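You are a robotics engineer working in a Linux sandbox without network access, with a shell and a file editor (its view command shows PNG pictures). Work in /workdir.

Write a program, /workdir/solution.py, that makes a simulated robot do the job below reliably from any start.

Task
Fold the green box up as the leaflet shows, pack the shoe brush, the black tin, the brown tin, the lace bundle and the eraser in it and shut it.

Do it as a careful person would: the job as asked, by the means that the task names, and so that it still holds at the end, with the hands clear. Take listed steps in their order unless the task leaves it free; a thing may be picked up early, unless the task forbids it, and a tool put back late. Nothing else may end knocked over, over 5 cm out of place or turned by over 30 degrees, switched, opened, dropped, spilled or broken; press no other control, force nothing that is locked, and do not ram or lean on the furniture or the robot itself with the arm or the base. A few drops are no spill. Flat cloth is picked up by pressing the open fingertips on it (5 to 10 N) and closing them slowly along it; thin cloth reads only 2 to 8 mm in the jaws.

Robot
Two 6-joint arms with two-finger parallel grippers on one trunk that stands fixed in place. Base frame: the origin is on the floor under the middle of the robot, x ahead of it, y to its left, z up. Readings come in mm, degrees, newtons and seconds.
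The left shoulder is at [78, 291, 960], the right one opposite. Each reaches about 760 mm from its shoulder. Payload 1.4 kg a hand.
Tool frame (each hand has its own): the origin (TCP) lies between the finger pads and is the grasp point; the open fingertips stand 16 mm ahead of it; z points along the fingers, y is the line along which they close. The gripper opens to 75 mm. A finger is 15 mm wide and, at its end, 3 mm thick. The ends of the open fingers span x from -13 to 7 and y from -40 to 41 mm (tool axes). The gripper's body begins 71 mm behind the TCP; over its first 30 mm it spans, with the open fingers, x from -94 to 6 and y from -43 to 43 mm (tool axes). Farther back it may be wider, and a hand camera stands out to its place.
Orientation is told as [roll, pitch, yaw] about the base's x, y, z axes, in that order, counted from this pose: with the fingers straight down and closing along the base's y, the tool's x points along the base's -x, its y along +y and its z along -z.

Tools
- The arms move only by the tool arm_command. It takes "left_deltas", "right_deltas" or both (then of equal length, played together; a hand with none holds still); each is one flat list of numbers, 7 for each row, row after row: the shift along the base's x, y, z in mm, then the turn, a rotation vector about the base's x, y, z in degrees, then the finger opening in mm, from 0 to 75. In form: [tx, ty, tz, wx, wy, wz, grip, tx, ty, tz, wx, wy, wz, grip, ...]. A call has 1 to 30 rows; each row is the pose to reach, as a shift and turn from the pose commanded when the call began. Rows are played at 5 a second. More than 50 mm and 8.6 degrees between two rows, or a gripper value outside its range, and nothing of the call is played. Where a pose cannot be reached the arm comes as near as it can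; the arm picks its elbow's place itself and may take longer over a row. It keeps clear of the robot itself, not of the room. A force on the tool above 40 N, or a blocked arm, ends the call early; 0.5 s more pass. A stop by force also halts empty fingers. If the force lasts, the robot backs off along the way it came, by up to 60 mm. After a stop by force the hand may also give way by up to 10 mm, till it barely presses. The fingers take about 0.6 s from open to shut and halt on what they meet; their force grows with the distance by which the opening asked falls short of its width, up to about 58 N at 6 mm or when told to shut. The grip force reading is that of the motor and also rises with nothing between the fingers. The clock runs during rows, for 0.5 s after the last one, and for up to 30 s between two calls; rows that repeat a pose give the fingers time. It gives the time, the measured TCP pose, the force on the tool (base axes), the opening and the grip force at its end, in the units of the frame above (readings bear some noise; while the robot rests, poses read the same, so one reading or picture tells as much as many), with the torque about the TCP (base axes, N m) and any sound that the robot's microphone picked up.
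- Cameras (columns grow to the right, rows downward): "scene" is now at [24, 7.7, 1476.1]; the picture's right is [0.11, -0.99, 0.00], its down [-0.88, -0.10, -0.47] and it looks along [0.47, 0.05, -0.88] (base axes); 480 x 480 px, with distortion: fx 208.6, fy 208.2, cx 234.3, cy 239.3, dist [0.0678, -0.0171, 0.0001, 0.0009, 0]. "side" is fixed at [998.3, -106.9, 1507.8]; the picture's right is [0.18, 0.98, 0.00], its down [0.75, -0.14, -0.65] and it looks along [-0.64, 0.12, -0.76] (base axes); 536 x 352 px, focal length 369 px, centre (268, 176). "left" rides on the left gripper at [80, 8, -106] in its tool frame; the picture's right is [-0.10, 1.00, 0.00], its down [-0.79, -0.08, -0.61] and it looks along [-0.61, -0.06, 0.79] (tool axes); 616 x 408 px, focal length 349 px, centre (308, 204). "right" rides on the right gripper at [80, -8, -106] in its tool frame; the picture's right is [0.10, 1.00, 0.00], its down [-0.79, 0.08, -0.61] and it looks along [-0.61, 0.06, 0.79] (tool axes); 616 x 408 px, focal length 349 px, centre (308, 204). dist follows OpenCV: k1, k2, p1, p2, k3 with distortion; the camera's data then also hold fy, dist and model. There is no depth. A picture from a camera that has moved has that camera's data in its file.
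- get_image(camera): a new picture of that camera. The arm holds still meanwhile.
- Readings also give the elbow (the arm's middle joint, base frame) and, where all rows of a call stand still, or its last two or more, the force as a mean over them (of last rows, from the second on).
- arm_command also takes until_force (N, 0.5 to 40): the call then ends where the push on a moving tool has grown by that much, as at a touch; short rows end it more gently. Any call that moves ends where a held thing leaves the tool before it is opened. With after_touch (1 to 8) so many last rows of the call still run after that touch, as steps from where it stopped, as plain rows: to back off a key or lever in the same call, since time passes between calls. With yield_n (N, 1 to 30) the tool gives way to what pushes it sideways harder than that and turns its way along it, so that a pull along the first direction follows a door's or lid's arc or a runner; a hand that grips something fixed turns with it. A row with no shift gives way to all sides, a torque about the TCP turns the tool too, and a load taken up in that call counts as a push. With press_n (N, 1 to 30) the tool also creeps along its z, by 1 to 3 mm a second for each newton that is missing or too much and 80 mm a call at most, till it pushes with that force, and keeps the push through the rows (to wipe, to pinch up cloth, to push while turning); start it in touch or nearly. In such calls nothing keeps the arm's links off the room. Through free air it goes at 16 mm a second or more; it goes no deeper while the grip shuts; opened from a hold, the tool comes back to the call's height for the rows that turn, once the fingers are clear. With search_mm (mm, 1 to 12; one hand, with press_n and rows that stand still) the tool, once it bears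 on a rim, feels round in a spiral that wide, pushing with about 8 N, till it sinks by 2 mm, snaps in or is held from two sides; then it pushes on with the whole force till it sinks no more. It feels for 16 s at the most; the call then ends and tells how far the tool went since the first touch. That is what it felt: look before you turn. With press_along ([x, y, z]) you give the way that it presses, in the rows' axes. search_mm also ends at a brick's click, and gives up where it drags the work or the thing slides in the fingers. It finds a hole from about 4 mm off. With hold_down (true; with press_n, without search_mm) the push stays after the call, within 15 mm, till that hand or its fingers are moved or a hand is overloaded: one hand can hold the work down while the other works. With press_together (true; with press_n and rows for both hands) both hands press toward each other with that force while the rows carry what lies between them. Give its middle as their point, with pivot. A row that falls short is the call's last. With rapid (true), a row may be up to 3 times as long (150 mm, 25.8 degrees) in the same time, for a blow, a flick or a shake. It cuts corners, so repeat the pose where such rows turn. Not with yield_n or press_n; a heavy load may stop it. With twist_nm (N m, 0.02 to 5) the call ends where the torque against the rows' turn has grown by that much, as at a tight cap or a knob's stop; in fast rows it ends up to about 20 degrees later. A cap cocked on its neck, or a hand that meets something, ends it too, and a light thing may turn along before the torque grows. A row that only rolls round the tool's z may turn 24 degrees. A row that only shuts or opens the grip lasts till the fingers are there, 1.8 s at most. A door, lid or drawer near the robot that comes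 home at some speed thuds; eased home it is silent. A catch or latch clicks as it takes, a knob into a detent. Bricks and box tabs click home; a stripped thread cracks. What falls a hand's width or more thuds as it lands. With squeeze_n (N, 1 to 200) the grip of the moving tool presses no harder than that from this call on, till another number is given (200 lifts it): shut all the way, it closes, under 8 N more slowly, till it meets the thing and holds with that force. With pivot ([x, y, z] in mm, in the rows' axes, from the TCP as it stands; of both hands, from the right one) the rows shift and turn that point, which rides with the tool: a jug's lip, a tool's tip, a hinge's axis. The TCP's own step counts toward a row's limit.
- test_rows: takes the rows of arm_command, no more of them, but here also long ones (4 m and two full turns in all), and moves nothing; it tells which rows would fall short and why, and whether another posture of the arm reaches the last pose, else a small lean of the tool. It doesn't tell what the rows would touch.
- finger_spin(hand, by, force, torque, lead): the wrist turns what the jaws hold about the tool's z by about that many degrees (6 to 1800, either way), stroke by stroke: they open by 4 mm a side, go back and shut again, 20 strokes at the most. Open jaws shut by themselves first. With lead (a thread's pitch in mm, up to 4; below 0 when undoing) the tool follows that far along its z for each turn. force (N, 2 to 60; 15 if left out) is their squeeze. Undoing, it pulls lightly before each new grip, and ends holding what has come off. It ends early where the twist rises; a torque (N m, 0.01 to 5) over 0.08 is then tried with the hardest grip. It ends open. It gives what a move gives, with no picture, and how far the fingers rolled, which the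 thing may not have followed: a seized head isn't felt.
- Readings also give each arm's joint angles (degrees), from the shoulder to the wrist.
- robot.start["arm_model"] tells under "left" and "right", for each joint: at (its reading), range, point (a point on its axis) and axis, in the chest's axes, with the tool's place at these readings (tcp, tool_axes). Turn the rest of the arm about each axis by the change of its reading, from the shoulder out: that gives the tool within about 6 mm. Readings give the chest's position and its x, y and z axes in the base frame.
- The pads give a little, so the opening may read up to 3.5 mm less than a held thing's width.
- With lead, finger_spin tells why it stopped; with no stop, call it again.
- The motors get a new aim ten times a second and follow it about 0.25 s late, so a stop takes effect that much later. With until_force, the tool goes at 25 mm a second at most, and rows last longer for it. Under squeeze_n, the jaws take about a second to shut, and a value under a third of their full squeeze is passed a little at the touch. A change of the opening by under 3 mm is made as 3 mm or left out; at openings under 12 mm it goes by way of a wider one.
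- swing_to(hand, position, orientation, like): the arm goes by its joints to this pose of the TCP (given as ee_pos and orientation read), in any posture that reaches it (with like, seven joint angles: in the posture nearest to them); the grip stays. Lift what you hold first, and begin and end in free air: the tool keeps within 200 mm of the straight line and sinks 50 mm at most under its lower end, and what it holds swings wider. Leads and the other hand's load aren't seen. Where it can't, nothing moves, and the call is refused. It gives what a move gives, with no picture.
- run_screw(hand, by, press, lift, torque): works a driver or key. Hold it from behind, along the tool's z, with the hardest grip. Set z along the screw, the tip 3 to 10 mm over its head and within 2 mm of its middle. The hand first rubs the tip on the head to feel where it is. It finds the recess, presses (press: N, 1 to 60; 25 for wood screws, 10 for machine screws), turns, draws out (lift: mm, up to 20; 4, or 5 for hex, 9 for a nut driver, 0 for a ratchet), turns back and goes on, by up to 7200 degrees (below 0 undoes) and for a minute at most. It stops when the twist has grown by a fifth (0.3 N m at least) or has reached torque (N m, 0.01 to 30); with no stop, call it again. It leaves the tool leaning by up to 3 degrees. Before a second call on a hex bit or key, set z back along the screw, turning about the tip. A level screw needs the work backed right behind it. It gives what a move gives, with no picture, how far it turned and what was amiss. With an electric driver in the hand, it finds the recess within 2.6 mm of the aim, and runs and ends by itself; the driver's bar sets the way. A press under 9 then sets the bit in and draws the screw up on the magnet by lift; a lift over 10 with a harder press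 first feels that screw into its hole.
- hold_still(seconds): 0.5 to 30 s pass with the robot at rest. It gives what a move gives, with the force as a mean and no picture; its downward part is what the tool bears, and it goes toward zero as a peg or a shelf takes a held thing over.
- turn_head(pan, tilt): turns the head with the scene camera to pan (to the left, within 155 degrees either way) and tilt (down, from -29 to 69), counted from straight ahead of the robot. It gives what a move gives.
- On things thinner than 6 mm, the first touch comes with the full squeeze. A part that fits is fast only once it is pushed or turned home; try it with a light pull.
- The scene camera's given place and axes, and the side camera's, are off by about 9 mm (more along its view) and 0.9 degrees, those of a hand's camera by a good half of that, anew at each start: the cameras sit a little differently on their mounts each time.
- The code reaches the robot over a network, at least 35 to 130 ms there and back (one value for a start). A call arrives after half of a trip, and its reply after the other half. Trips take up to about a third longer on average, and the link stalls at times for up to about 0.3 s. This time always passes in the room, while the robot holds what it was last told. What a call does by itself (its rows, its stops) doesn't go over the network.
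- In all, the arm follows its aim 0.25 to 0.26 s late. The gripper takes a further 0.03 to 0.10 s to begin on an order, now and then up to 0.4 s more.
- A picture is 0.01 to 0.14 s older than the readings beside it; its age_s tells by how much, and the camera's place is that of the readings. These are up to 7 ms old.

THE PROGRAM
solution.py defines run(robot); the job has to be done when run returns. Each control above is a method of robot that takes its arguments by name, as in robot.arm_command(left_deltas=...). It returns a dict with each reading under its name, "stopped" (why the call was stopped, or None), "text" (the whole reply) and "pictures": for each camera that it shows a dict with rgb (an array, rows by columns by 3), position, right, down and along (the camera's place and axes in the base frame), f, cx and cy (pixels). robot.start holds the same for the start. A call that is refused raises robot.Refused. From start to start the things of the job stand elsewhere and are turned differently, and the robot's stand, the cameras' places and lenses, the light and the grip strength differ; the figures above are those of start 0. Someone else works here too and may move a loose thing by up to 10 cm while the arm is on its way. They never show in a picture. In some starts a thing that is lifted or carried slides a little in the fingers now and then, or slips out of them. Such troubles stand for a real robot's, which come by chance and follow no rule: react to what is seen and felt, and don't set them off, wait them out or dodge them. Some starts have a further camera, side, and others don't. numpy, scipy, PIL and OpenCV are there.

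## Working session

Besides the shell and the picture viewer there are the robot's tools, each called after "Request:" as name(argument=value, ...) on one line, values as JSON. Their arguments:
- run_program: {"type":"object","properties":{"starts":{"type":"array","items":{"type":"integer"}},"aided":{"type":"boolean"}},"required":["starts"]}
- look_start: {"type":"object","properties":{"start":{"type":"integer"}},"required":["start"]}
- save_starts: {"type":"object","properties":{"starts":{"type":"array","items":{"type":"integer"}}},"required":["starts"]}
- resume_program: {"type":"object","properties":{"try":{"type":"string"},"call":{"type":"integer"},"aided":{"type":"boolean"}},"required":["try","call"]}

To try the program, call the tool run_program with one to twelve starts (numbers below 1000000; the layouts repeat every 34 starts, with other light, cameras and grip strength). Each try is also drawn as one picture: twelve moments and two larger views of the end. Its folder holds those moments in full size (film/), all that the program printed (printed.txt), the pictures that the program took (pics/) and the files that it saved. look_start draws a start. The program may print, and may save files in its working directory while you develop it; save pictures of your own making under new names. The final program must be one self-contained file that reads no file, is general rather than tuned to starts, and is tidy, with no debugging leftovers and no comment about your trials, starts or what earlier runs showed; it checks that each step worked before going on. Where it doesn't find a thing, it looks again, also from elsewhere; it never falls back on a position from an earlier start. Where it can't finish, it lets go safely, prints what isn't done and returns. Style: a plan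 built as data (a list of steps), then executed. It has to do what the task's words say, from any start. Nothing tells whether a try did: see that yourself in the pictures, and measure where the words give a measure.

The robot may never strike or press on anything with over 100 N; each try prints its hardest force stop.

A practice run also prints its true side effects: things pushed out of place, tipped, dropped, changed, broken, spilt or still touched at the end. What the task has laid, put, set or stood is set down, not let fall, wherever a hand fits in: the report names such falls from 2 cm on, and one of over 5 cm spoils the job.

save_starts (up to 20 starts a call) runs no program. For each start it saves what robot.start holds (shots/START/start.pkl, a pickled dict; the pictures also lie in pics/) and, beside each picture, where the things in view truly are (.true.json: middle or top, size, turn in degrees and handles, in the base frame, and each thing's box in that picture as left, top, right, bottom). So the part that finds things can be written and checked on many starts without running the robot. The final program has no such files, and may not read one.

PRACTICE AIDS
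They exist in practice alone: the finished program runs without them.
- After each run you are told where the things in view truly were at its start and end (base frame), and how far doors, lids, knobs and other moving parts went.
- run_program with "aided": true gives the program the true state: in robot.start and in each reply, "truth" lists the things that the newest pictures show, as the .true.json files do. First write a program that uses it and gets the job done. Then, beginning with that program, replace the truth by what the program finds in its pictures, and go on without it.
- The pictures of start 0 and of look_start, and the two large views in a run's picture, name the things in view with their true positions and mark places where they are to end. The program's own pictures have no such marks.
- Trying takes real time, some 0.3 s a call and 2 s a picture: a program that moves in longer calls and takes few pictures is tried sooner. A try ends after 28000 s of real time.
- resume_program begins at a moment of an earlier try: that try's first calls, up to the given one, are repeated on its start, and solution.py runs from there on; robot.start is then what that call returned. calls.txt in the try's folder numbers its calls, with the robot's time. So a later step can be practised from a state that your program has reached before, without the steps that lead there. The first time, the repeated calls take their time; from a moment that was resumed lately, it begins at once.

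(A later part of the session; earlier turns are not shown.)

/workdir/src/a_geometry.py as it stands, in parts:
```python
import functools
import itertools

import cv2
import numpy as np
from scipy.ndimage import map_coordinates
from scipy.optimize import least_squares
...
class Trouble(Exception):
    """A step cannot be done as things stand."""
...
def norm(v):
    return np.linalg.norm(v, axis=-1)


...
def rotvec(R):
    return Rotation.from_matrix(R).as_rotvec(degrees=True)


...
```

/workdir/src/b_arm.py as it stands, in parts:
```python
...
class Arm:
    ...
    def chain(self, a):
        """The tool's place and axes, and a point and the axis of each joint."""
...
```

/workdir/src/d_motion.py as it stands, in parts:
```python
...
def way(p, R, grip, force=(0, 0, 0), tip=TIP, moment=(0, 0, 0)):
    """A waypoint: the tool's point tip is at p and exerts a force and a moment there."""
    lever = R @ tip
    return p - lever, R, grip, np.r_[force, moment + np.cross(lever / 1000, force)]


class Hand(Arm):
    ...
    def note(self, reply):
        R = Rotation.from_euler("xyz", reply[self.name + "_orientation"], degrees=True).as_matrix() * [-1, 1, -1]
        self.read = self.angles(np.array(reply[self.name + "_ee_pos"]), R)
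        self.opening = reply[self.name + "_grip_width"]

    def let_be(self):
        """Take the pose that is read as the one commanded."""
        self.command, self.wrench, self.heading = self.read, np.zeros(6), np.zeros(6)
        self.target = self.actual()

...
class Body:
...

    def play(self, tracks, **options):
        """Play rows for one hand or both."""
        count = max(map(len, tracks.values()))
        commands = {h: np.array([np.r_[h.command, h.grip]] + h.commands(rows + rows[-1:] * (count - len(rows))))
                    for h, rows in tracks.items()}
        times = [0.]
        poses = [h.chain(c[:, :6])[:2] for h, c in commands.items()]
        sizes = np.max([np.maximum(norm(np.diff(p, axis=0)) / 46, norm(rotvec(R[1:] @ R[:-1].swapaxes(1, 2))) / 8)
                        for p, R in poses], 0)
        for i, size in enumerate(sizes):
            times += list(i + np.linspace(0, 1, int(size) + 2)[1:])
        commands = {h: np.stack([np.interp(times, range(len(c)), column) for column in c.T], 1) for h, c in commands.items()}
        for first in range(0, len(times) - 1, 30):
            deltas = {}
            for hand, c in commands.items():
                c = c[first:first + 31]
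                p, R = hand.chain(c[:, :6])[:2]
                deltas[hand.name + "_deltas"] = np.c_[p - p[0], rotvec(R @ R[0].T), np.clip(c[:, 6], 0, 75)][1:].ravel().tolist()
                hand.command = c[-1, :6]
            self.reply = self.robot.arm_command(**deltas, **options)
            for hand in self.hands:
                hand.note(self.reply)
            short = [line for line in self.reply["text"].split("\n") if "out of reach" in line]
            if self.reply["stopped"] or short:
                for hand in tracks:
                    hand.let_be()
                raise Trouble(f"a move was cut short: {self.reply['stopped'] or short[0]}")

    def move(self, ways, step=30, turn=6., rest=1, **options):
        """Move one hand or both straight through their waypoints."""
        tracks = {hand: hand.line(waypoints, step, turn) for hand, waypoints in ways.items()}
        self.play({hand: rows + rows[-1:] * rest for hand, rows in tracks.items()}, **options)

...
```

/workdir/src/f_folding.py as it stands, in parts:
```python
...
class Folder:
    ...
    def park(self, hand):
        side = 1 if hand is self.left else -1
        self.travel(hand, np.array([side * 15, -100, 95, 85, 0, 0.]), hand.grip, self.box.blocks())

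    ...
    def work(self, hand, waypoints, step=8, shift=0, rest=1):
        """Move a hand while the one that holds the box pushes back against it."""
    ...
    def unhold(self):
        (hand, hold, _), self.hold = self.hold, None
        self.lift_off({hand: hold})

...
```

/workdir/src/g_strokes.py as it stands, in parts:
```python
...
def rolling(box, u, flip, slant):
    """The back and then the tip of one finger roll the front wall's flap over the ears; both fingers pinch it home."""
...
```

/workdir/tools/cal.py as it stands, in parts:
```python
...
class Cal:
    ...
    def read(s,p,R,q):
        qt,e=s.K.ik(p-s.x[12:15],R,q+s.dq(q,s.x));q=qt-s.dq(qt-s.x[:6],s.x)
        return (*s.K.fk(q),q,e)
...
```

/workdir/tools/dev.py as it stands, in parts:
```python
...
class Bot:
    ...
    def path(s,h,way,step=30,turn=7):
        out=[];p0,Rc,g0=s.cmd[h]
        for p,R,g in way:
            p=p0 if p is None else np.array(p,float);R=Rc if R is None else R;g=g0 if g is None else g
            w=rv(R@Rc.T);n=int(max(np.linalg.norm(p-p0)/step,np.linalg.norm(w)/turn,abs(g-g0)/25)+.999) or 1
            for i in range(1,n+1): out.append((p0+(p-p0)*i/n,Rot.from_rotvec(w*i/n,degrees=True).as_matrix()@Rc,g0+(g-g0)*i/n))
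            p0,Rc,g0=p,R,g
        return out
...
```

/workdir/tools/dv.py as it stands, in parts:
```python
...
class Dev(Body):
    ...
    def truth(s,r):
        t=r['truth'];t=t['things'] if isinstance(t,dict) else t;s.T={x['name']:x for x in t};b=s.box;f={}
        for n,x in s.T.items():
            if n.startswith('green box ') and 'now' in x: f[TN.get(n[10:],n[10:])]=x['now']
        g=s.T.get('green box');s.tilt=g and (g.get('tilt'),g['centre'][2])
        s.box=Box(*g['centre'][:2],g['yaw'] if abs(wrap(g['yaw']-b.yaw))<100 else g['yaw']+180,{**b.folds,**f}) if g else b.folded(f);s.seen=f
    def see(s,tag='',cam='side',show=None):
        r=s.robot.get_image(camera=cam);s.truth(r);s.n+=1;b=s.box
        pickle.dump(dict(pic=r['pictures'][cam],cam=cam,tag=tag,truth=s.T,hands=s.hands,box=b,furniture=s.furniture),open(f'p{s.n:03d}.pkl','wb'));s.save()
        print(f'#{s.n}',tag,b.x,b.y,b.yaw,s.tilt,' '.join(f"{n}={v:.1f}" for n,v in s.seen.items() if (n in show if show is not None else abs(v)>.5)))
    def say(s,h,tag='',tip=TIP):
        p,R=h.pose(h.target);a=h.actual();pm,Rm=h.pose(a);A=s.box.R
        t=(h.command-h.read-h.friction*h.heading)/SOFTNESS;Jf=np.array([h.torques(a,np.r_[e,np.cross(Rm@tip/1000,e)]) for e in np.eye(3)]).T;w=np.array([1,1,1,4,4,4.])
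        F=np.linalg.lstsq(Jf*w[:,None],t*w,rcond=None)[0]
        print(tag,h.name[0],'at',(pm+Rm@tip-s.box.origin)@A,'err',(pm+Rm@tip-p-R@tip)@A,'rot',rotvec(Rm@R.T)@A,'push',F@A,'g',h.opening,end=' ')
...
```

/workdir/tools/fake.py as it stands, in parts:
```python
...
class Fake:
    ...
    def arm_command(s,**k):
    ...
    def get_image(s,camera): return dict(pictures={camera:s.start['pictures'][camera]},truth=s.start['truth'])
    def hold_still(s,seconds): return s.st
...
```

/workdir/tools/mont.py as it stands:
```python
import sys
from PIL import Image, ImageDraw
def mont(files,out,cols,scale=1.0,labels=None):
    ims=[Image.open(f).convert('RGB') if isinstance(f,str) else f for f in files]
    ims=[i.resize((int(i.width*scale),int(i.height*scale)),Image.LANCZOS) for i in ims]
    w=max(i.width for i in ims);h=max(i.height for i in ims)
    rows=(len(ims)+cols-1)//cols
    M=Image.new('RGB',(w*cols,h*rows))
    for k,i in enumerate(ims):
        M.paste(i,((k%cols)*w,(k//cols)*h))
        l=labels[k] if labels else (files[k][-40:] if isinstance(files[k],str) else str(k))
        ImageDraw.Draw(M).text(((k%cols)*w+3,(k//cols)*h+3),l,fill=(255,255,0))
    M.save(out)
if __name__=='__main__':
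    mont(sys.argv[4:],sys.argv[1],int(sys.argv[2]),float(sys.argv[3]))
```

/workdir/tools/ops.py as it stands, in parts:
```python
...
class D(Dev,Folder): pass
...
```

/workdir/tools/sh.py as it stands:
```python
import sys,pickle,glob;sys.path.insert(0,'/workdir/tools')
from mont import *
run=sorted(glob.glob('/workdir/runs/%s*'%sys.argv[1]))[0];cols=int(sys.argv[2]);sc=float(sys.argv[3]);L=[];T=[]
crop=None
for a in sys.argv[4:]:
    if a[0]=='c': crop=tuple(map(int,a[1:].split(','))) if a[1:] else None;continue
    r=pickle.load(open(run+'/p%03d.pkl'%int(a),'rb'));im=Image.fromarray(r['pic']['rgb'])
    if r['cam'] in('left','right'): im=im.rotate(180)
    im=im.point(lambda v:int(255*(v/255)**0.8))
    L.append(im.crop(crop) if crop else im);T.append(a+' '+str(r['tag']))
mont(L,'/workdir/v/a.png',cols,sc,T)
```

Request:
resume_program(try="051_start12", call=199, aided=true)

```text
start 12: the program ran to its end; ended at 521 s after 24 calls; force stops 0; side effects: kit box inner is still touched; picture: runs/052_start12/film.png
truly, at the start (base frame, mm): green box middle [339.0, 81.0, 741.0], turned 39.0 degrees; shoe brush middle [586.0, -159.0, 760.0], turned -49.0 degrees; green box inside top [338.0, 82.0, 743.0], turned 39.0 degrees; black tin middle [628.0, -63.0, 759.0], turned -49.0 degrees; brown tin middle [687.0, -131.0, 759.0], turned -49.0 degrees; lace bundle middle [484.0, -194.0, 758.0], turned -49.0 degrees; eraser middle [548.0, -268.0, 759.0], turned -49.0 degrees; green box left side middle [239.0, 0.0, 741.0], turned to 0.0 degrees (shut 90.0, open 0.0); green box back wall middle [264.0, 173.0, 741.0], turned to -0.0 degrees (shut 90.0, open 0.0); green box left back ear middle [165.0, 92.0, 741.0], turned to 0.0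 degrees (shut 90.0, open 0.0); green box left front ear middle [313.0, -91.0, 741.0], turned to -0.0 degrees (shut 90.0, open 0.0); green box front wall middle [413.0, -11.0, 741.0], turned to -0.0 degrees (shut 90.0, open 0.0); green box right side middle [438.0, 161.0, 741.0], turned to 0.0 degrees (shut 90.0, open 0.0); green box right back ear middle [364.0, 253.0, 741.0], turned to 0.0 degrees (shut 90.0, open 0.0); green box lid middle [193.0, 261.0, 741.0], turned to 0.0 degrees (shut 90.0, open 0.0); green box wall top middle [432.0, -34.0, 741.0], turned to -0.0 degrees (shut 90.0, open 0.0)
truly, at the end (base frame, mm): green box middle [345.0, 109.0, 741.0], turned 47.0 degrees; shoe brush middle [586.0, -159.0, 760.0], turned -49.0 degrees; green box inside top [344.0, 110.0, 743.0], turned 47.0 degrees; black tin middle [628.0, -63.0, 759.0], turned -49.0 degrees; brown tin middle [687.0, -131.0, 759.0], turned -49.0 degrees; lace bundle middle [484.0, -194.0, 758.0], turned -49.0 degrees; eraser middle [548.0, -268.0, 759.0], turned -49.0 degrees; green box left front ear middle [358.0, -8.0, 772.0], turned to 86.7 degrees (shut 90.0, open 0.0); green box left side middle [273.0, 32.0, 768.0], turned to 81.5 degrees (shut 90.0, open 0.0); green box inner wall middle [405.0, 53.0, 816.0], turned to 28.7 degrees (shut 90.0, open 0.0); green box wall top middle [420.0, 38.0, 796.0], turned to 36.7 degrees (shut 90.0, open 0.0); green box front wall middle [417.0, 42.0, 767.0], turned to 75.8 degrees (shut 90.0, open 0.0); green box left back ear middle [187.0, 112.0, 768.0], turned to -1.0 degrees (shut 90.0, open 0.0); green box back wall middle [258.0, 190.0, 741.0], turned to -0.0 degrees (shut 90.0, open 0.0); green box right back ear middle [331.0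, 226.0, 771.0], turned to 86.1 degrees (shut 90.0, open 0.0); green box right front ear middle [462.0, 103.0, 771.0], turned to 87.0 degrees (shut 90.0, open 0.0)
truly, parts that move: green box left side turns from 90 (shut) to 0 (open) degrees: 0 at the start, 0 to 85.9 on the way, 81.5 at the end; green box back wall turns from 90 (shut) to 0 (open) degrees: -0 at the start, -0 to 0.1 on the way, -0 at the end; green box left back ear turns from 90 (shut) to 0 (open) degrees: 0 at the start, -1.1 to 0 on the way, -1 at the end; green box left front ear turns from 90 (shut) to 0 (open) degrees: -0 at the start, -0 to 111.8 on the way, 86.7 at the end; green box front wall turns from 90 (shut) to 0 (open) degrees: -0 at the start, -0 to 93.2 on the way, 75.8 at the end; green box right side turns from 90 (shut) to 0 (open) degrees: 0 at the start, 0 to 82.6 on the way, 82.1 at the end; green box right back ear turns from 90 (shut) to 0 (open) degrees: 0 at the start, 0 to 86.2 on the way, 86.1 at the end; green box lid turns from 90 (shut) to 0 (open) degrees: 0 at the start, 0 to 0 on the way, 0 at the end
resumed 0.7
#1  345.0 108.0 47.0 (0, 741.0) 
r (0, -1, 20) 45  J4 holds 564 [20. 40.] room 24 twist 65 apart [38, 46, 33]
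r (30, -1, 20) 45  J4 holds 564 [-20.  40.] room 29 twist 58 apart [29, 44, 27]
r (-30, -1, 20) 43  J4 holds 564 [20. 40.] room 24 twist 54 apart [35, 46, 34]
r (-60, -1, 20) 41  J4 holds 564 [-60.  40.] room 30 twist 73 apart [29, 28, 31]
   plan 25.9 right (-60, -1, 20) (array([-60.,  40.,   3.]), np.int64(259))
 r at [ -67.9 -107.9  109.8] err [-2.7 -2.  -2.7] rot [-0.6  0.6 -0.4] push [ 0.   3.  -0.4] g 58.0 #2  345.0 108.0 47.0 (0, 741.0) left=80.5 inner=6.5 left front ear=95.7 top=14.2 front=91.2 right front ear=96.9
 r at [-68.1 -83.3  88.9] err [-2.9  2.  -8.3] rot [0.1 0.5 0.2] push [-1.2  2.7 -2.6] g 58.0 #3  345.0 108.0 47.0 (0, 741.0) left front ear=109.9 left=80.3 top=53.9 inner=12.5 front=93.2 right front ear=114.6
 r at [-68.5 -81.9  82.4] err [-3.3 -5.5  7.3] rot [-0.9  0.3 -0.4] push [  1.8  -0.  -11.1] g 58.0 #4  345.0 108.0 47.0 (0, 741.0) left front ear=111.8 left=82.1 top=61.3 inner=17.2 front=92.9 right front ear=113.1
 r at [-68.6 -80.4  75.3] err [-3.3 -5.7 21.5] rot [-0.2 -0.1 -0.4] push [  4.7  -3.9 -17.4] g 48.7 #5  345.0 108.0 47.0 (0, 741.0) left front ear=110.9 left=85.2 top=60.3 inner=32.4 front=91.6 right front ear=112.5
 r at [-68.2 -74.8  73.6] err [-3.   3.  35.6] rot [ 1.  -0.2 -0. ] push [  7.7  -0.8 -22. ] g 31.0 #6  345.0 108.0 47.0 (0, 741.0) left front ear=109.9 left=85.9 top=55.4 inner=42.2 front=91.2 right front ear=111.5
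 r at [-65.5 -83.6  75.9] err [-0.3  3.7 44.7] rot [ 1.5 -0.9 -0.3] push [  9.3  -0.9 -22.6] g 12.5 #7  345.0 108.0 47.0 (0, 741.0) left front ear=104.3 left=85.7 top=56.8 inner=42.8 front=90.0 right front ear=94.9
 r at [-61.5 -85.9  77.3] err [ 4.   2.1 45.3] rot [ 1.1 -1.8  0.1] push [  8.9  -0.7 -21.8] g 0.0 #8 pinch 345.0 109.0 47.0 (0, 741.0) left front ear=98.0 left=84.4 top=61.0 inner=33.0 front=89.5 right front ear=95.2
#9 end 345.0 109.0 47.0 (0, 741.0) left front ear=86.7 left=81.5 inner=28.7 top=36.7 front=75.8 right front ear=87.0
```

```bash
cd /workdir; python3 tools/sh.py 052 3 2.4 c270,110,440,260 2 3 4 5 7 9
```

```text
(no output)
```

View /workdir/v/a.png

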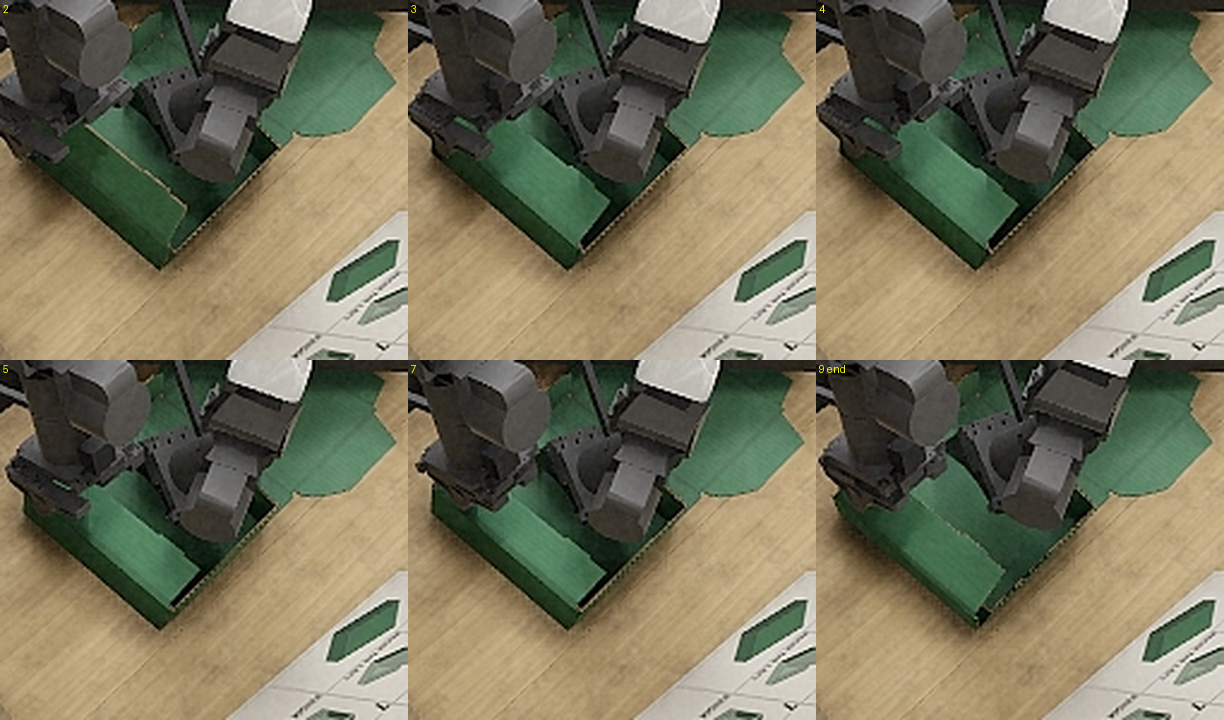

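```bash
cd /workdir; python3 - <<'E'
s=open('tools/dv.py').read()
s=s.replace("r=s.robot.get_image(camera=cam);s.truth(r);s.n+=1;b=s.box","""seen={}
        if full:
            for c in full: s.truth(s.robot.get_image(camera=c));seen.update(s.seen)
        r=s.robot.get_image(camera=cam);s.truth(r);s.n+=1;b=s.box;s.seen=dict(sorted({**seen,**s.seen}.items()))""").replace("show=None):","show=None,full=()):")
s=s.replace("""' '.join(f"{n}={v:.1f}\"""","""' '.join(f"{n if ' ' not in n else ''.join(w[0] for w in n.split())}={v:.1f}\"""")
open('tools/dv.py','w').write(s)
E
cat > solution.py <<'E'
import sys;sys.path.insert(0,'/workdir/tools')
from ops import *
def run(robot):
    B=D(robot,12);h=B.right
    b=Box(345,108,47,{'left':82,'right':82,'left front ear':86,'right front ear':86,'right back ear':86,'front':49,'top':7,'inner':1})
    m=rolling(b,-60,-1,20);W=m.parts['push'];V=m.parts['roll']
    sh=['front','top','inner','left','right','left front ear','right front ear']
    def go(i,f=1):
        p,R,g,w=W[i];B.work(h,[(p,R,g,w*f)],5);B.say(h,f'{i} {f}',0*Z);B.see('',show=sh,full=('scene',))
    go(13);go(14);go(12,.5);go(11,.3);go(14);go(15);go(12,.4);go(15);go(16);go(12,.4);go(16)
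E
tail -26 runs/052_start12/calls.txt | head -14
```

```text
198 482.3 s arm_command
199 482.4 s get_image
200 482.5 s get_image
201 488.2 s arm_command
202 490.1 s arm_command
203 491.5 s arm_command
204 493.7 s arm_command
205 500.4 s arm_command
206 502.0 s arm_command
207 502.1 s get_image
208 504.5 s arm_command
209 504.6 s get_image
210 507.0 s arm_command
211 507.1 s get_image
```

Request:
resume_program(try="052_start12", call=209, aided=true)

```text
start 12: the program ran to its end; ended at 524 s after 33 calls; force stops 0; side effects: kit box is still touched; kit box inner is still touched; picture: runs/053_start12/film.png
truly, at the start (base frame, mm): green box middle [339.0, 81.0, 741.0], turned 39.0 degrees; shoe brush middle [586.0, -159.0, 760.0], turned -49.0 degrees; green box inside top [338.0, 82.0, 743.0], turned 39.0 degrees; black tin middle [628.0, -63.0, 759.0], turned -49.0 degrees; brown tin middle [687.0, -131.0, 759.0], turned -49.0 degrees; lace bundle middle [484.0, -194.0, 758.0], turned -49.0 degrees; eraser middle [548.0, -268.0, 759.0], turned -49.0 degrees; green box left side middle [239.0, 0.0, 741.0], turned to 0.0 degrees (shut 90.0, open 0.0); green box back wall middle [264.0, 173.0, 741.0], turned to -0.0 degrees (shut 90.0, open 0.0); green box left back ear middle [165.0, 92.0, 741.0], turned to 0.0 degrees (shut 90.0, open 0.0); green box left front ear middle [313.0, -91.0, 741.0], turned to -0.0 degrees (shut 90.0, open 0.0); green box front wall middle [413.0, -11.0, 741.0], turned to -0.0 degrees (shut 90.0, open 0.0); green box right side middle [438.0, 161.0, 741.0], turned to 0.0 degrees (shut 90.0, open 0.0); green box right back ear middle [364.0, 253.0, 741.0], turned to 0.0 degrees (shut 90.0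, open 0.0); green box lid middle [193.0, 261.0, 741.0], turned to 0.0 degrees (shut 90.0, open 0.0); green box wall top middle [432.0, -34.0, 741.0], turned to -0.0 degrees (shut 90.0, open 0.0)
truly, at the end (base frame, mm): green box middle [345.0, 108.0, 741.0], turned 47.0 degrees; shoe brush middle [586.0, -159.0, 760.0], turned -49.0 degrees; green box inside top [344.0, 110.0, 743.0], turned 47.0 degrees; black tin middle [628.0, -63.0, 759.0], turned -49.0 degrees; brown tin middle [687.0, -131.0, 759.0], turned -49.0 degrees; lace bundle middle [484.0, -194.0, 758.0], turned -49.0 degrees; eraser middle [548.0, -268.0, 759.0], turned -49.0 degrees; green box left front ear middle [358.0, -6.0, 771.0], turned to 91.2 degrees (shut 90.0, open 0.0); green box left side middle [274.0, 32.0, 768.0], turned to 84.0 degrees (shut 90.0, open 0.0); green box wall top middle [411.0, 47.0, 797.0], turned to 45.0 degrees (shut 90.0, open 0.0); green box inner wall middle [393.0, 63.0, 785.0], turned to 79.0 degrees (shut 90.0, open 0.0); green box front wall middle [412.0, 45.0, 768.0], turned to 88.9 degrees (shut 90.0, open 0.0); green box left back ear middle [188.0, 112.0, 768.0], turned to -1.0 degrees (shut 90.0, open 0.0); green box back wall middle [259.0, 189.0, 741.0], turned to 0.1 degrees (shut 90.0, open 0.0); green box right back ear middle [330.0, 225.0, 771.0], turned to 86.1 degrees (shut 90.0, open 0.0); green box right side middle [416.0, 185.0, 768.0], turned to 84.1 degrees (shut 90.0, open 0.0)
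truly, parts that move: green box left side turns from 90 (shut) to 0 (open) degrees: 0 at the start, 0 to 84.5 on the way, 84 at the end; green box back wall turns from 90 (shut) to 0 (open) degrees: -0 at the start, -0 to 0.1 on the way, 0.1 at the end; green box left back ear turns from 90 (shut) to 0 (open) degrees: 0 at the start, -1.1 to 0 on the way, -1 at the end; green box left front ear turns from 90 (shut) to 0 (open) degrees: -0 at the start, -0 to 111.6 on the way, 91.2 at the end; green box front wall turns from 90 (shut) to 0 (open) degrees: -0 at the start, -0 to 93.2 on the way, 88.9 at the end; green box right side turns from 90 (shut) to 0 (open) degrees: 0 at the start, 0 to 84.1 on the way, 84.1 at the end; green box right back ear turns from 90 (shut) to 0 (open) degrees: 0 at the start, 0 to 86.1 on the way, 86.1 at the end; green box lid turns from 90 (shut) to 0 (open) degrees: 0 at the start, 0 to 0 on the way, 0 at the end
resumed 0.7
13 1 r at [-68.3 -81.7  82.3] err [-3.1 -5.3  7.3] rot [-0.9  0.3 -0.2] push [  1.8  -0.1 -11. ] g 58.0 #1  345.0 108.0 47.0 (0, 741.0) front=92.9 inner=19.4 left=82.0 lfe=111.5 rfe=112.9 top=59.5
14 1 r at [-68.1 -81.8  80.5] err [-2.9 -5.7 10.8] rot [-0.8  0.1 -0.3] push [  2.5  -1.1 -12.7] g 58.0 #2  345.0 108.0 47.0 (0, 741.0) front=92.7 inner=24.2 left=82.5 lfe=111.6 rfe=113.1 top=58.4
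12 0.5 r at [-68.2 -82.   82.6] err [-3.  -4.5  1.5] rot [-0.8  0.6 -0.2] push [ 0.9  0.9 -5. ] g 58.0 #3  345.0 108.0 47.0 (0, 741.0) front=92.1 inner=18.7 left=82.6 lfe=106.9 rfe=107.3 top=60.1
11 0.3 r at [-68.2 -83.6  86.7] err [-2.9 -4.2 -0.1] rot [-0.9  0.6 -0.1] push [ 0.6  1.2 -2.7] g 58.0 #4  345.0 108.0 47.0 (0, 741.0) front=91.7 inner=17.2 left=82.6 lfe=102.0 rfe=101.9 top=56.3
14 1 r at [-68.5 -82.8  76.7] err [-3.2 -6.7  7. ] rot [-1.1  0.2 -0.5] push [  1.7  -0.8 -10.9] g 58.0 #5  345.0 108.0 47.0 (0, 741.0) front=91.4 inner=44.2 left=82.9 lfe=100.1 rfe=100.0 top=49.3
15 1 r at [-68.4 -84.8  74. ] err [-3.2 -8.3  9.7] rot [-1.4  0.2 -0.7] push [  2.3  -1.6 -12.1] g 58.0 #6  345.0 108.0 47.0 (0, 741.0) front=91.3 inner=52.4 left=83.5 lfe=99.2 rfe=99.2 top=47.2
12 0.4 r at [-68.1 -82.5  78.6] err [-2.9 -5.  -2.5] rot [-1.   0.6 -0.5] push [ 0.1  1.1 -2.3] g 58.0 #7  345.0 108.0 47.0 (0, 741.0) front=91.0 inner=38.5 left=83.4 lfe=96.3 rfe=96.5 top=51.7
15 1 r at [-68.6 -86.5  67.2] err [ -3.3 -10.    2.9] rot [-2.1  0.1 -0.6] push [ 0.8 -1.  -8.6] g 58.0 #8  345.0 108.0 47.0 (0, 741.0) front=90.8 inner=69.0 left=83.9 lfe=94.4 rfe=94.4 top=47.0
16 1 r at [-68.5 -89.3  62.7] err [ -3.3 -11.7   3.8] rot [-2.2  0.4 -1. ] push [ 1.1 -1.8 -8.9] g 58.3 #9  345.0 108.0 47.0 (0, 741.0) front=90.7 inner=75.4 left=84.5 lfe=93.8 rfe=93.8 top=47.8
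12 0.4 r at [-68.  -81.3  78.2] err [-2.8 -3.8 -2.9] rot [-0.9  0.6 -0.2] push [-0.   0.9 -2. ] g 58.3 #10  345.0 108.0 47.0 (0, 741.0) front=87.6 inner=51.7 left=83.2 lfe=90.1 rfe=89.6 top=44.5
16 1 r at [-68.6 -87.2  60.9] err [-3.4 -9.6  2. ] rot [-1.9  0.3 -0.7] push [ 0.7 -2.1 -8. ] g 58.3 #11  345.0 108.0 47.0 (0, 741.0) front=88.9 inner=79.0 left=84.0 lfe=91.2 rfe=91.2 top=44.9
```

```bash
cd /workdir; cat > solution.py <<'E'
import sys;sys.path.insert(0,'/workdir/tools')
from ops import *
def run(robot):
    B=D(robot,12);h=B.right
    b=Box(345,108,47,{'left':82,'right':82,'left front ear':86,'right front ear':86,'right back ear':86,'front':49,'top':7,'inner':1})
    m=rolling(b,-60,-1,20);W=m.parts['push']+m.parts['roll']+m.parts['pinch']
    sh=['front','top','inner','left','right','left front ear','right front ear']
    def go(ws,tag=''):
        B.work(h,ws,5,rest=2);B.say(h,tag,0*Z);B.see('',show=sh)
    for i in(17,19,21,23,25): go(W[i:i+2],str(i))
    p,R,g,w=W[-1]
    for f in(8,16): go([way(p,R,0,-f*Z,0*Z)],f'down{f}')
    go([way(p,R,0,tip=0*Z)]);go([way(p,R,25,tip=0*Z)],'open');go(m.parts['away']);B.unhold();B.see(show=sh,full=('scene',))
E
tail -1 runs/053_start12/calls.txt
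```

```text
242 523.8 s get_image
```

Request:
resume_program(try="053_start12", call=242, aided=true)

```text
start 12: the program crashed; ended at 527 s after 3 calls; force stops 0; side effects: kit box is still touched; kit box front is still touched; kit box inner is still touched; picture: runs/054_start12/film.png
truly, at the start (base frame, mm): green box middle [339.0, 81.0, 741.0], turned 39.0 degrees; shoe brush middle [586.0, -159.0, 760.0], turned -49.0 degrees; green box inside top [338.0, 82.0, 743.0], turned 39.0 degrees; black tin middle [628.0, -63.0, 759.0], turned -49.0 degrees; brown tin middle [687.0, -131.0, 759.0], turned -49.0 degrees; lace bundle middle [484.0, -194.0, 758.0], turned -49.0 degrees; eraser middle [548.0, -268.0, 759.0], turned -49.0 degrees; green box left side middle [239.0, 0.0, 741.0], turned to 0.0 degrees (shut 90.0, open 0.0); green box back wall middle [264.0, 173.0, 741.0], turned to -0.0 degrees (shut 90.0, open 0.0); green box left back ear middle [165.0, 92.0, 741.0], turned to 0.0 degrees (shut 90.0, open 0.0); green box left front ear middle [313.0, -91.0, 741.0], turned to -0.0 degrees (shut 90.0, open 0.0); green box front wall middle [413.0, -11.0, 741.0], turned to -0.0 degrees (shut 90.0, open 0.0); green box right side middle [438.0, 161.0, 741.0], turned to 0.0 degrees (shut 90.0, open 0.0); green box right back ear middle [364.0, 253.0, 741.0], turned to 0.0 degrees (shut 90.0, open 0.0); green box lid middle [193.0, 261.0, 741.0], turned to 0.0 degrees (shut 90.0, open 0.0); green box wall top middle [432.0, -34.0, 741.0], turned to -0.0 degrees (shut 90.0, open 0.0)
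truly, at the end (base frame, mm): green box middle [345.0, 109.0, 742.0], turned 47.0 degrees; shoe brush middle [586.0, -159.0, 760.0], turned -49.0 degrees; green box inside top [344.0, 110.0, 743.0], turned 47.0 degrees; black tin middle [628.0, -63.0, 759.0], turned -49.0 degrees; brown tin middle [687.0, -131.0, 759.0], turned -49.0 degrees; lace bundle middle [484.0, -194.0, 758.0], turned -49.0 degrees; eraser middle [548.0, -268.0, 759.0], turned -49.0 degrees; green box left front ear middle [359.0, -6.0, 770.0], turned to 90.1 degrees (shut 90.0, open 0.0); green box left side middle [274.0, 33.0, 768.0], turned to 85.6 degrees (shut 90.0, open 0.0); green box inner wall middle [398.0, 59.0, 778.0], turned to 98.2 degrees (shut 90.0, open 0.0); green box wall top middle [411.0, 47.0, 797.0], turned to 46.5 degrees (shut 90.0, open 0.0); green box front wall middle [412.0, 46.0, 768.0], turned to 89.0 degrees (shut 90.0, open 0.0); green box left back ear middle [188.0, 113.0, 768.0], turned to -1.0 degrees (shut 90.0, open 0.0); green box back wall middle [259.0, 189.0, 742.0], turned to 0.0 degrees (shut 90.0, open 0.0); green box right back ear middle [330.0, 224.0, 770.0], turned to 86.1 degrees (shut 90.0, open 0.0); green box right side middle [416.0, 184.0, 768.0], turned to 85.6 degrees (shut 90.0, open 0.0)
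truly, parts that move: green box left side turns from 90 (shut) to 0 (open) degrees: 0 at the start, 0 to 85.6 on the way, 85.6 at the end; green box back wall turns from 90 (shut) to 0 (open) degrees: -0 at the start, -0 to 0.1 on the way, 0 at the end; green box left back ear turns from 90 (shut) to 0 (open) degrees: 0 at the start, -1.1 to 0 on the way, -1 at the end; green box left front ear turns from 90 (shut) to 0 (open) degrees: -0 at the start, -0 to 111.6 on the way, 90.1 at the end; green box front wall turns from 90 (shut) to 0 (open) degrees: -0 at the start, -0 to 93.2 on the way, 89 at the end; green box right side turns from 90 (shut) to 0 (open) degrees: 0 at the start, 0 to 85.6 on the way, 85.6 at the end; green box right back ear turns from 90 (shut) to 0 (open) degrees: 0 at the start, 0 to 86.1 on the way, 86.1 at the end; green box lid turns from 90 (shut) to 0 (open) degrees: 0 at the start, -0.1 to 0 on the way, -0.1 at the end
resumed 0.7
17 r at [-67.8 -77.8  47.4] err [-2.5 -3.6 -1.9] rot [-0.7  0.2 -0.5] push [-0.2 -2.2 -5.1] g 43.5 #1  345.0 108.0 47.0 (0, 741.0) front=88.0 inner=90.4 left=84.9 lfe=89.3 right=84.9 top=46.0
   !! ['stopped in row 3 (right hand): the held thing left the tool; the commanded pose is now the measured one']
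Traceback (most recent call last):
  File "solution.py", line 10, in run
    for i in(17,19,21,23,25): go(W[i:i+2],str(i))
                              ~~^^^^^^^^^^^^^^^^^
  File "solution.py", line 9, in go
    B.work(h,ws,5,rest=2);B.say(h,tag,0*Z);B.see('',show=sh)
    ~~~~~~^^^^^^^^^^^^^^^
  File "/workdir/src/f_folding.py", line 261, in work
    self.play(tracks)
    ~~~~~~~~~^^^^^^^^
  File "/workdir/tools/dv.py", line 27, in play
    try: Body.play(s,*a,**k)
         ~~~~~~~~~^^^^^^^^^^
  File "/workdir/src/d_motion.py", line 126, in play
    raise Trouble(f"a move was cut short: {self.reply['stopped'] or short[0]}")
dv.Trouble: a move was cut short: stopped in row 3 (right hand): the held thing left the tool; the commanded pose is now the measured one
```

```bash
cd /workdir; cat > solution.py <<'E'
import sys;sys.path.insert(0,'/workdir/tools')
from ops import *
def run(robot):
    r=robot.start;print(r['text']);print(r['stopped'])
    r=robot.hold_still(seconds=1);print(r['left_force'],r['right_force'],r['left_ee_pos'],r['right_grip_width'])
    r=robot.arm_command(left_deltas=[0,0,0,0,0,0,0]*3);print(r['left_force'],r['right_force'],r['left_ee_pos'],r['right_grip_width'])
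E
```

```text
(no output)
```

Request:
resume_program(try="054_start12", call=245, aided=true)

```text
start 12: the program ran to its end; ended at 530 s after 2 calls; force stops 0; side effects: kit box is still touched; kit box front is still touched; kit box inner is still touched; picture: runs/055_start12/film.png
truly, at the start (base frame, mm): green box middle [339.0, 81.0, 741.0], turned 39.0 degrees; shoe brush middle [586.0, -159.0, 760.0], turned -49.0 degrees; green box inside top [338.0, 82.0, 743.0], turned 39.0 degrees; black tin middle [628.0, -63.0, 759.0], turned -49.0 degrees; brown tin middle [687.0, -131.0, 759.0], turned -49.0 degrees; lace bundle middle [484.0, -194.0, 758.0], turned -49.0 degrees; eraser middle [548.0, -268.0, 759.0], turned -49.0 degrees; green box left side middle [239.0, 0.0, 741.0], turned to 0.0 degrees (shut 90.0, open 0.0); green box back wall middle [264.0, 173.0, 741.0], turned to -0.0 degrees (shut 90.0, open 0.0); green box left back ear middle [165.0, 92.0, 741.0], turned to 0.0 degrees (shut 90.0, open 0.0); green box left front ear middle [313.0, -91.0, 741.0], turned to -0.0 degrees (shut 90.0, open 0.0); green box front wall middle [413.0, -11.0, 741.0], turned to -0.0 degrees (shut 90.0, open 0.0); green box right side middle [438.0, 161.0, 741.0], turned to 0.0 degrees (shut 90.0, open 0.0); green box right back ear middle [364.0, 253.0, 741.0], turned to 0.0 degrees (shut 90.0, open 0.0); green box lid middle [193.0, 261.0, 741.0], turned to 0.0 degrees (shut 90.0, open 0.0); green box wall top middle [432.0, -34.0, 741.0], turned to -0.0 degrees (shut 90.0, open 0.0)
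truly, at the end (base frame, mm): green box middle [345.0, 109.0, 741.0], turned 47.0 degrees; shoe brush middle [586.0, -159.0, 760.0], turned -49.0 degrees; green box inside top [344.0, 110.0, 743.0], turned 47.0 degrees; black tin middle [628.0, -63.0, 759.0], turned -49.0 degrees; brown tin middle [687.0, -131.0, 759.0], turned -49.0 degrees; lace bundle middle [484.0, -194.0, 758.0], turned -49.0 degrees; eraser middle [548.0, -268.0, 759.0], turned -49.0 degrees; green box left front ear middle [359.0, -6.0, 770.0], turned to 90.0 degrees (shut 90.0, open 0.0); green box left side middle [274.0, 33.0, 768.0], turned to 85.8 degrees (shut 90.0, open 0.0); green box inner wall middle [398.0, 59.0, 778.0], turned to 98.2 degrees (shut 90.0, open 0.0); green box wall top middle [411.0, 47.0, 797.0], turned to 46.7 degrees (shut 90.0, open 0.0); green box front wall middle [412.0, 46.0, 768.0], turned to 88.9 degrees (shut 90.0, open 0.0); green box left back ear middle [188.0, 113.0, 768.0], turned to -1.0 degrees (shut 90.0, open 0.0); green box back wall middle [259.0, 189.0, 742.0], turned to 0.0 degrees (shut 90.0, open 0.0); green box right back ear middle [330.0, 224.0, 770.0], turned to 86.1 degrees (shut 90.0, open 0.0); green box right side middle [416.0, 184.0, 768.0], turned to 85.8 degrees (shut 90.0, open 0.0)
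truly, parts that move: green box left side turns from 90 (shut) to 0 (open) degrees: 0 at the start, 0 to 85.8 on the way, 85.8 at the end; green box back wall turns from 90 (shut) to 0 (open) degrees: -0 at the start, -0 to 0.1 on the way, 0 at the end; green box left back ear turns from 90 (shut) to 0 (open) degrees: 0 at the start, -1 to 0 on the way, -1 at the end; green box left front ear turns from 90 (shut) to 0 (open) degrees: -0 at the start, -0 to 91.2 on the way, 90 at the end; green box front wall turns from 90 (shut) to 0 (open) degrees: -0 at the start, -0 to 89.1 on the way, 88.9 at the end; green box right side turns from 90 (shut) to 0 (open) degrees: 0 at the start, 0 to 85.8 on the way, 85.8 at the end; green box right back ear turns from 90 (shut) to 0 (open) degrees: 0 at the start, 0 to 86.1 on the way, 86.1 at the end; green box lid turns from 90 (shut) to 0 (open) degrees: 0 at the start, 0 to 0 on the way, 0 at the end
time_s: 527.1
left_ee_pos: [262.7, 86.5, 763.6]
left_orientation: [-18.7, 24.1, 25.7]
left_force: [0.3, 0.1, 0.6]
left_ft_torque: [-0.02, 0.01, 0.03]
left_grip_width: 0.0
left_grip_force: 44.9
left_joint angles: [23.7, 34.1, 0.0, 128.2, 18.2, 59.9, 53.3]
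left_elbow: [214.0, 233.1, 1179.0]
right_ee_pos: [354.6, 8.6, 784.3]
right_orientation: [-0.4, -20.1, 45.0]
right_force: [0.4, 0.7, -0.8]
right_ft_torque: [0.06, 0.05, -0.04]
right_grip_width: 32.5
right_grip_force: 2.5
right_joint angles: [46.5, 37.1, 0.0, 101.8, 21.0, 90.9, 1.4]
right_elbow: [182.9, -170.0, 1170.0]
left joints allow a turn about the tool's z of: [70.0, -60.0]
right joints allow a turn about the tool's z of: [120.0, -120.0]
chest position: [0.0, -0.1, 960.0]
chest axes: [[1.0, 0.0, 0.0], [0.0, 1.0, 0.0], [0.0, 0.0, 1.0]]
head pan, tilt: [-2.4, 61.0]
stopped in row 3 (right hand): the held thing left the tool; the commanded pose is now the measured one
stopped in row 3 (right hand): the held thing left the tool; the commanded pose is now the measured one
[0.5, 0.4, 1.2] [0.2, 0.1, 0.1] [264.8, 88.5, 761.0] 32.5
[0.2, 0.4, 0.3] [-0.6, -0.2, 0.3] [264.8, 88.5, 761.0] 32.5
```

```bash
cd /workdir; python3 - <<'E'
s=open('src/d_motion.py').read()
i=s.index('    def play(');j=s.index('    def move(')
s=s[:i]+'''    def play(self, tracks, carrying=False, **options):
        """Play rows for one hand or both. Card that comes and goes between open fingers is no reason to stop."""
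        count = max(map(len, tracks.values()))
        commands = np.array([h.commands(tracks[h] + tracks[h][-1:] * (count - len(tracks[h]))) if h in tracks
                             else [np.r_[h.command, h.grip]] * count for h in self.hands])
        while commands.size:
            commands = np.concatenate([[[np.r_[h.command, c[0, 6]]] for h, c in zip(self.hands, commands)], commands], 1)
            poses = [h.chain(c[:, :6])[:2] for h, c in zip(self.hands, commands)]
            sizes = np.max([np.maximum(norm(np.diff(p, axis=0)) / 46, norm(rotvec(R[1:] @ R[:-1].swapaxes(1, 2))) / 8)
                            for p, R in poses], 0)
            times = np.concatenate([[0]] + [i + np.linspace(0, 1, int(size) + 2)[1:] for i, size in enumerate(sizes)])
            commands = interp1d(range(commands.shape[1]), commands, axis=1)(times)
            deltas = {}
            for hand, c in zip(self.hands, commands[:, :31]):
                p, R = hand.chain(c[:, :6])[:2]
                deltas[hand.name + "_deltas"] = np.c_[p - p[0], rotvec(R @ R[0].T), np.clip(c[:, 6], 0, 75)][1:].ravel().tolist()
                hand.command = c[-1, :6]
            self.reply = self.robot.arm_command(**deltas, **options)
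            stopped = self.reply["stopped"] or ""
            short = [line for line in self.reply["text"].split("\\n") if "out of reach" in line]
            for hand in self.hands:
                hand.note(self.reply)
            if "left the tool" in stopped and not carrying and not short:
                for hand in self.hands:
                    hand.command = hand.read
                row = re.search(r"row (\\d+)", stopped)
                commands = commands[:, min(int(row[1]) if row else 30, 30, len(times) - 1):]
            elif stopped or short:
                for hand in self.hands:
                    hand.let_be()
                raise Trouble(f"a move was cut short: {stopped or short[0]}")
            else:
                commands = commands[:, 31:]

'''+s[j:]
open('src/d_motion.py','w').write(s)
s=open('src/a_geometry.py').read()
s=s.replace("import itertools\n","import itertools\nimport re\n").replace("from scipy.ndimage","from scipy.interpolate import interp1d\nfrom scipy.ndimage")
open('src/a_geometry.py','w').write(s)
E
cat > solution.py <<'E'
import sys;sys.path.insert(0,'/workdir/tools')
from ops import *
def run(robot):
    B=D(robot,12);h=B.right
    b=Box(345,108,47,{'left':82,'right':82,'left front ear':86,'right front ear':86,'right back ear':86,'front':49,'top':7,'inner':1})
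    m=rolling(b,-60,-1,20);W=m.parts['push']+m.parts['roll']+m.parts['pinch']
    sh=['front','top','inner','left','right','left front ear','right front ear']
    def go(ws,tag=''):
        B.work(h,ws,5,rest=2);B.say(h,tag,0*Z);B.see('',show=sh)
    for i in(17,19,21,23,25): go(W[i:i+2],str(i))
    p,R,g,w=W[-1]
    for f in(8,16): go([way(p,R,0,-f*Z,0*Z)],f'down{f}')
    go([way(p,R,0,tip=0*Z)]);go([way(p,R,25,tip=0*Z)],'open');go(m.parts['away']);B.unhold();B.see(show=sh,full=('scene',))
E
python3 - <<'E'
import sys;sys.path.insert(0,'/workdir/tools')
from ops import *
from fake import Fake
Dev.save=lambda s:0
B=D(Fake(12),12);B.park(B.left);print(B.robot.rows,B.left.read,B.left.command)
E
```

```text
22 [ 14.9 -99.5  94.6  80.3  -1.1  -0.4] [ 14.9 -99.5  94.6  80.3  -1.1  -0.4]
```

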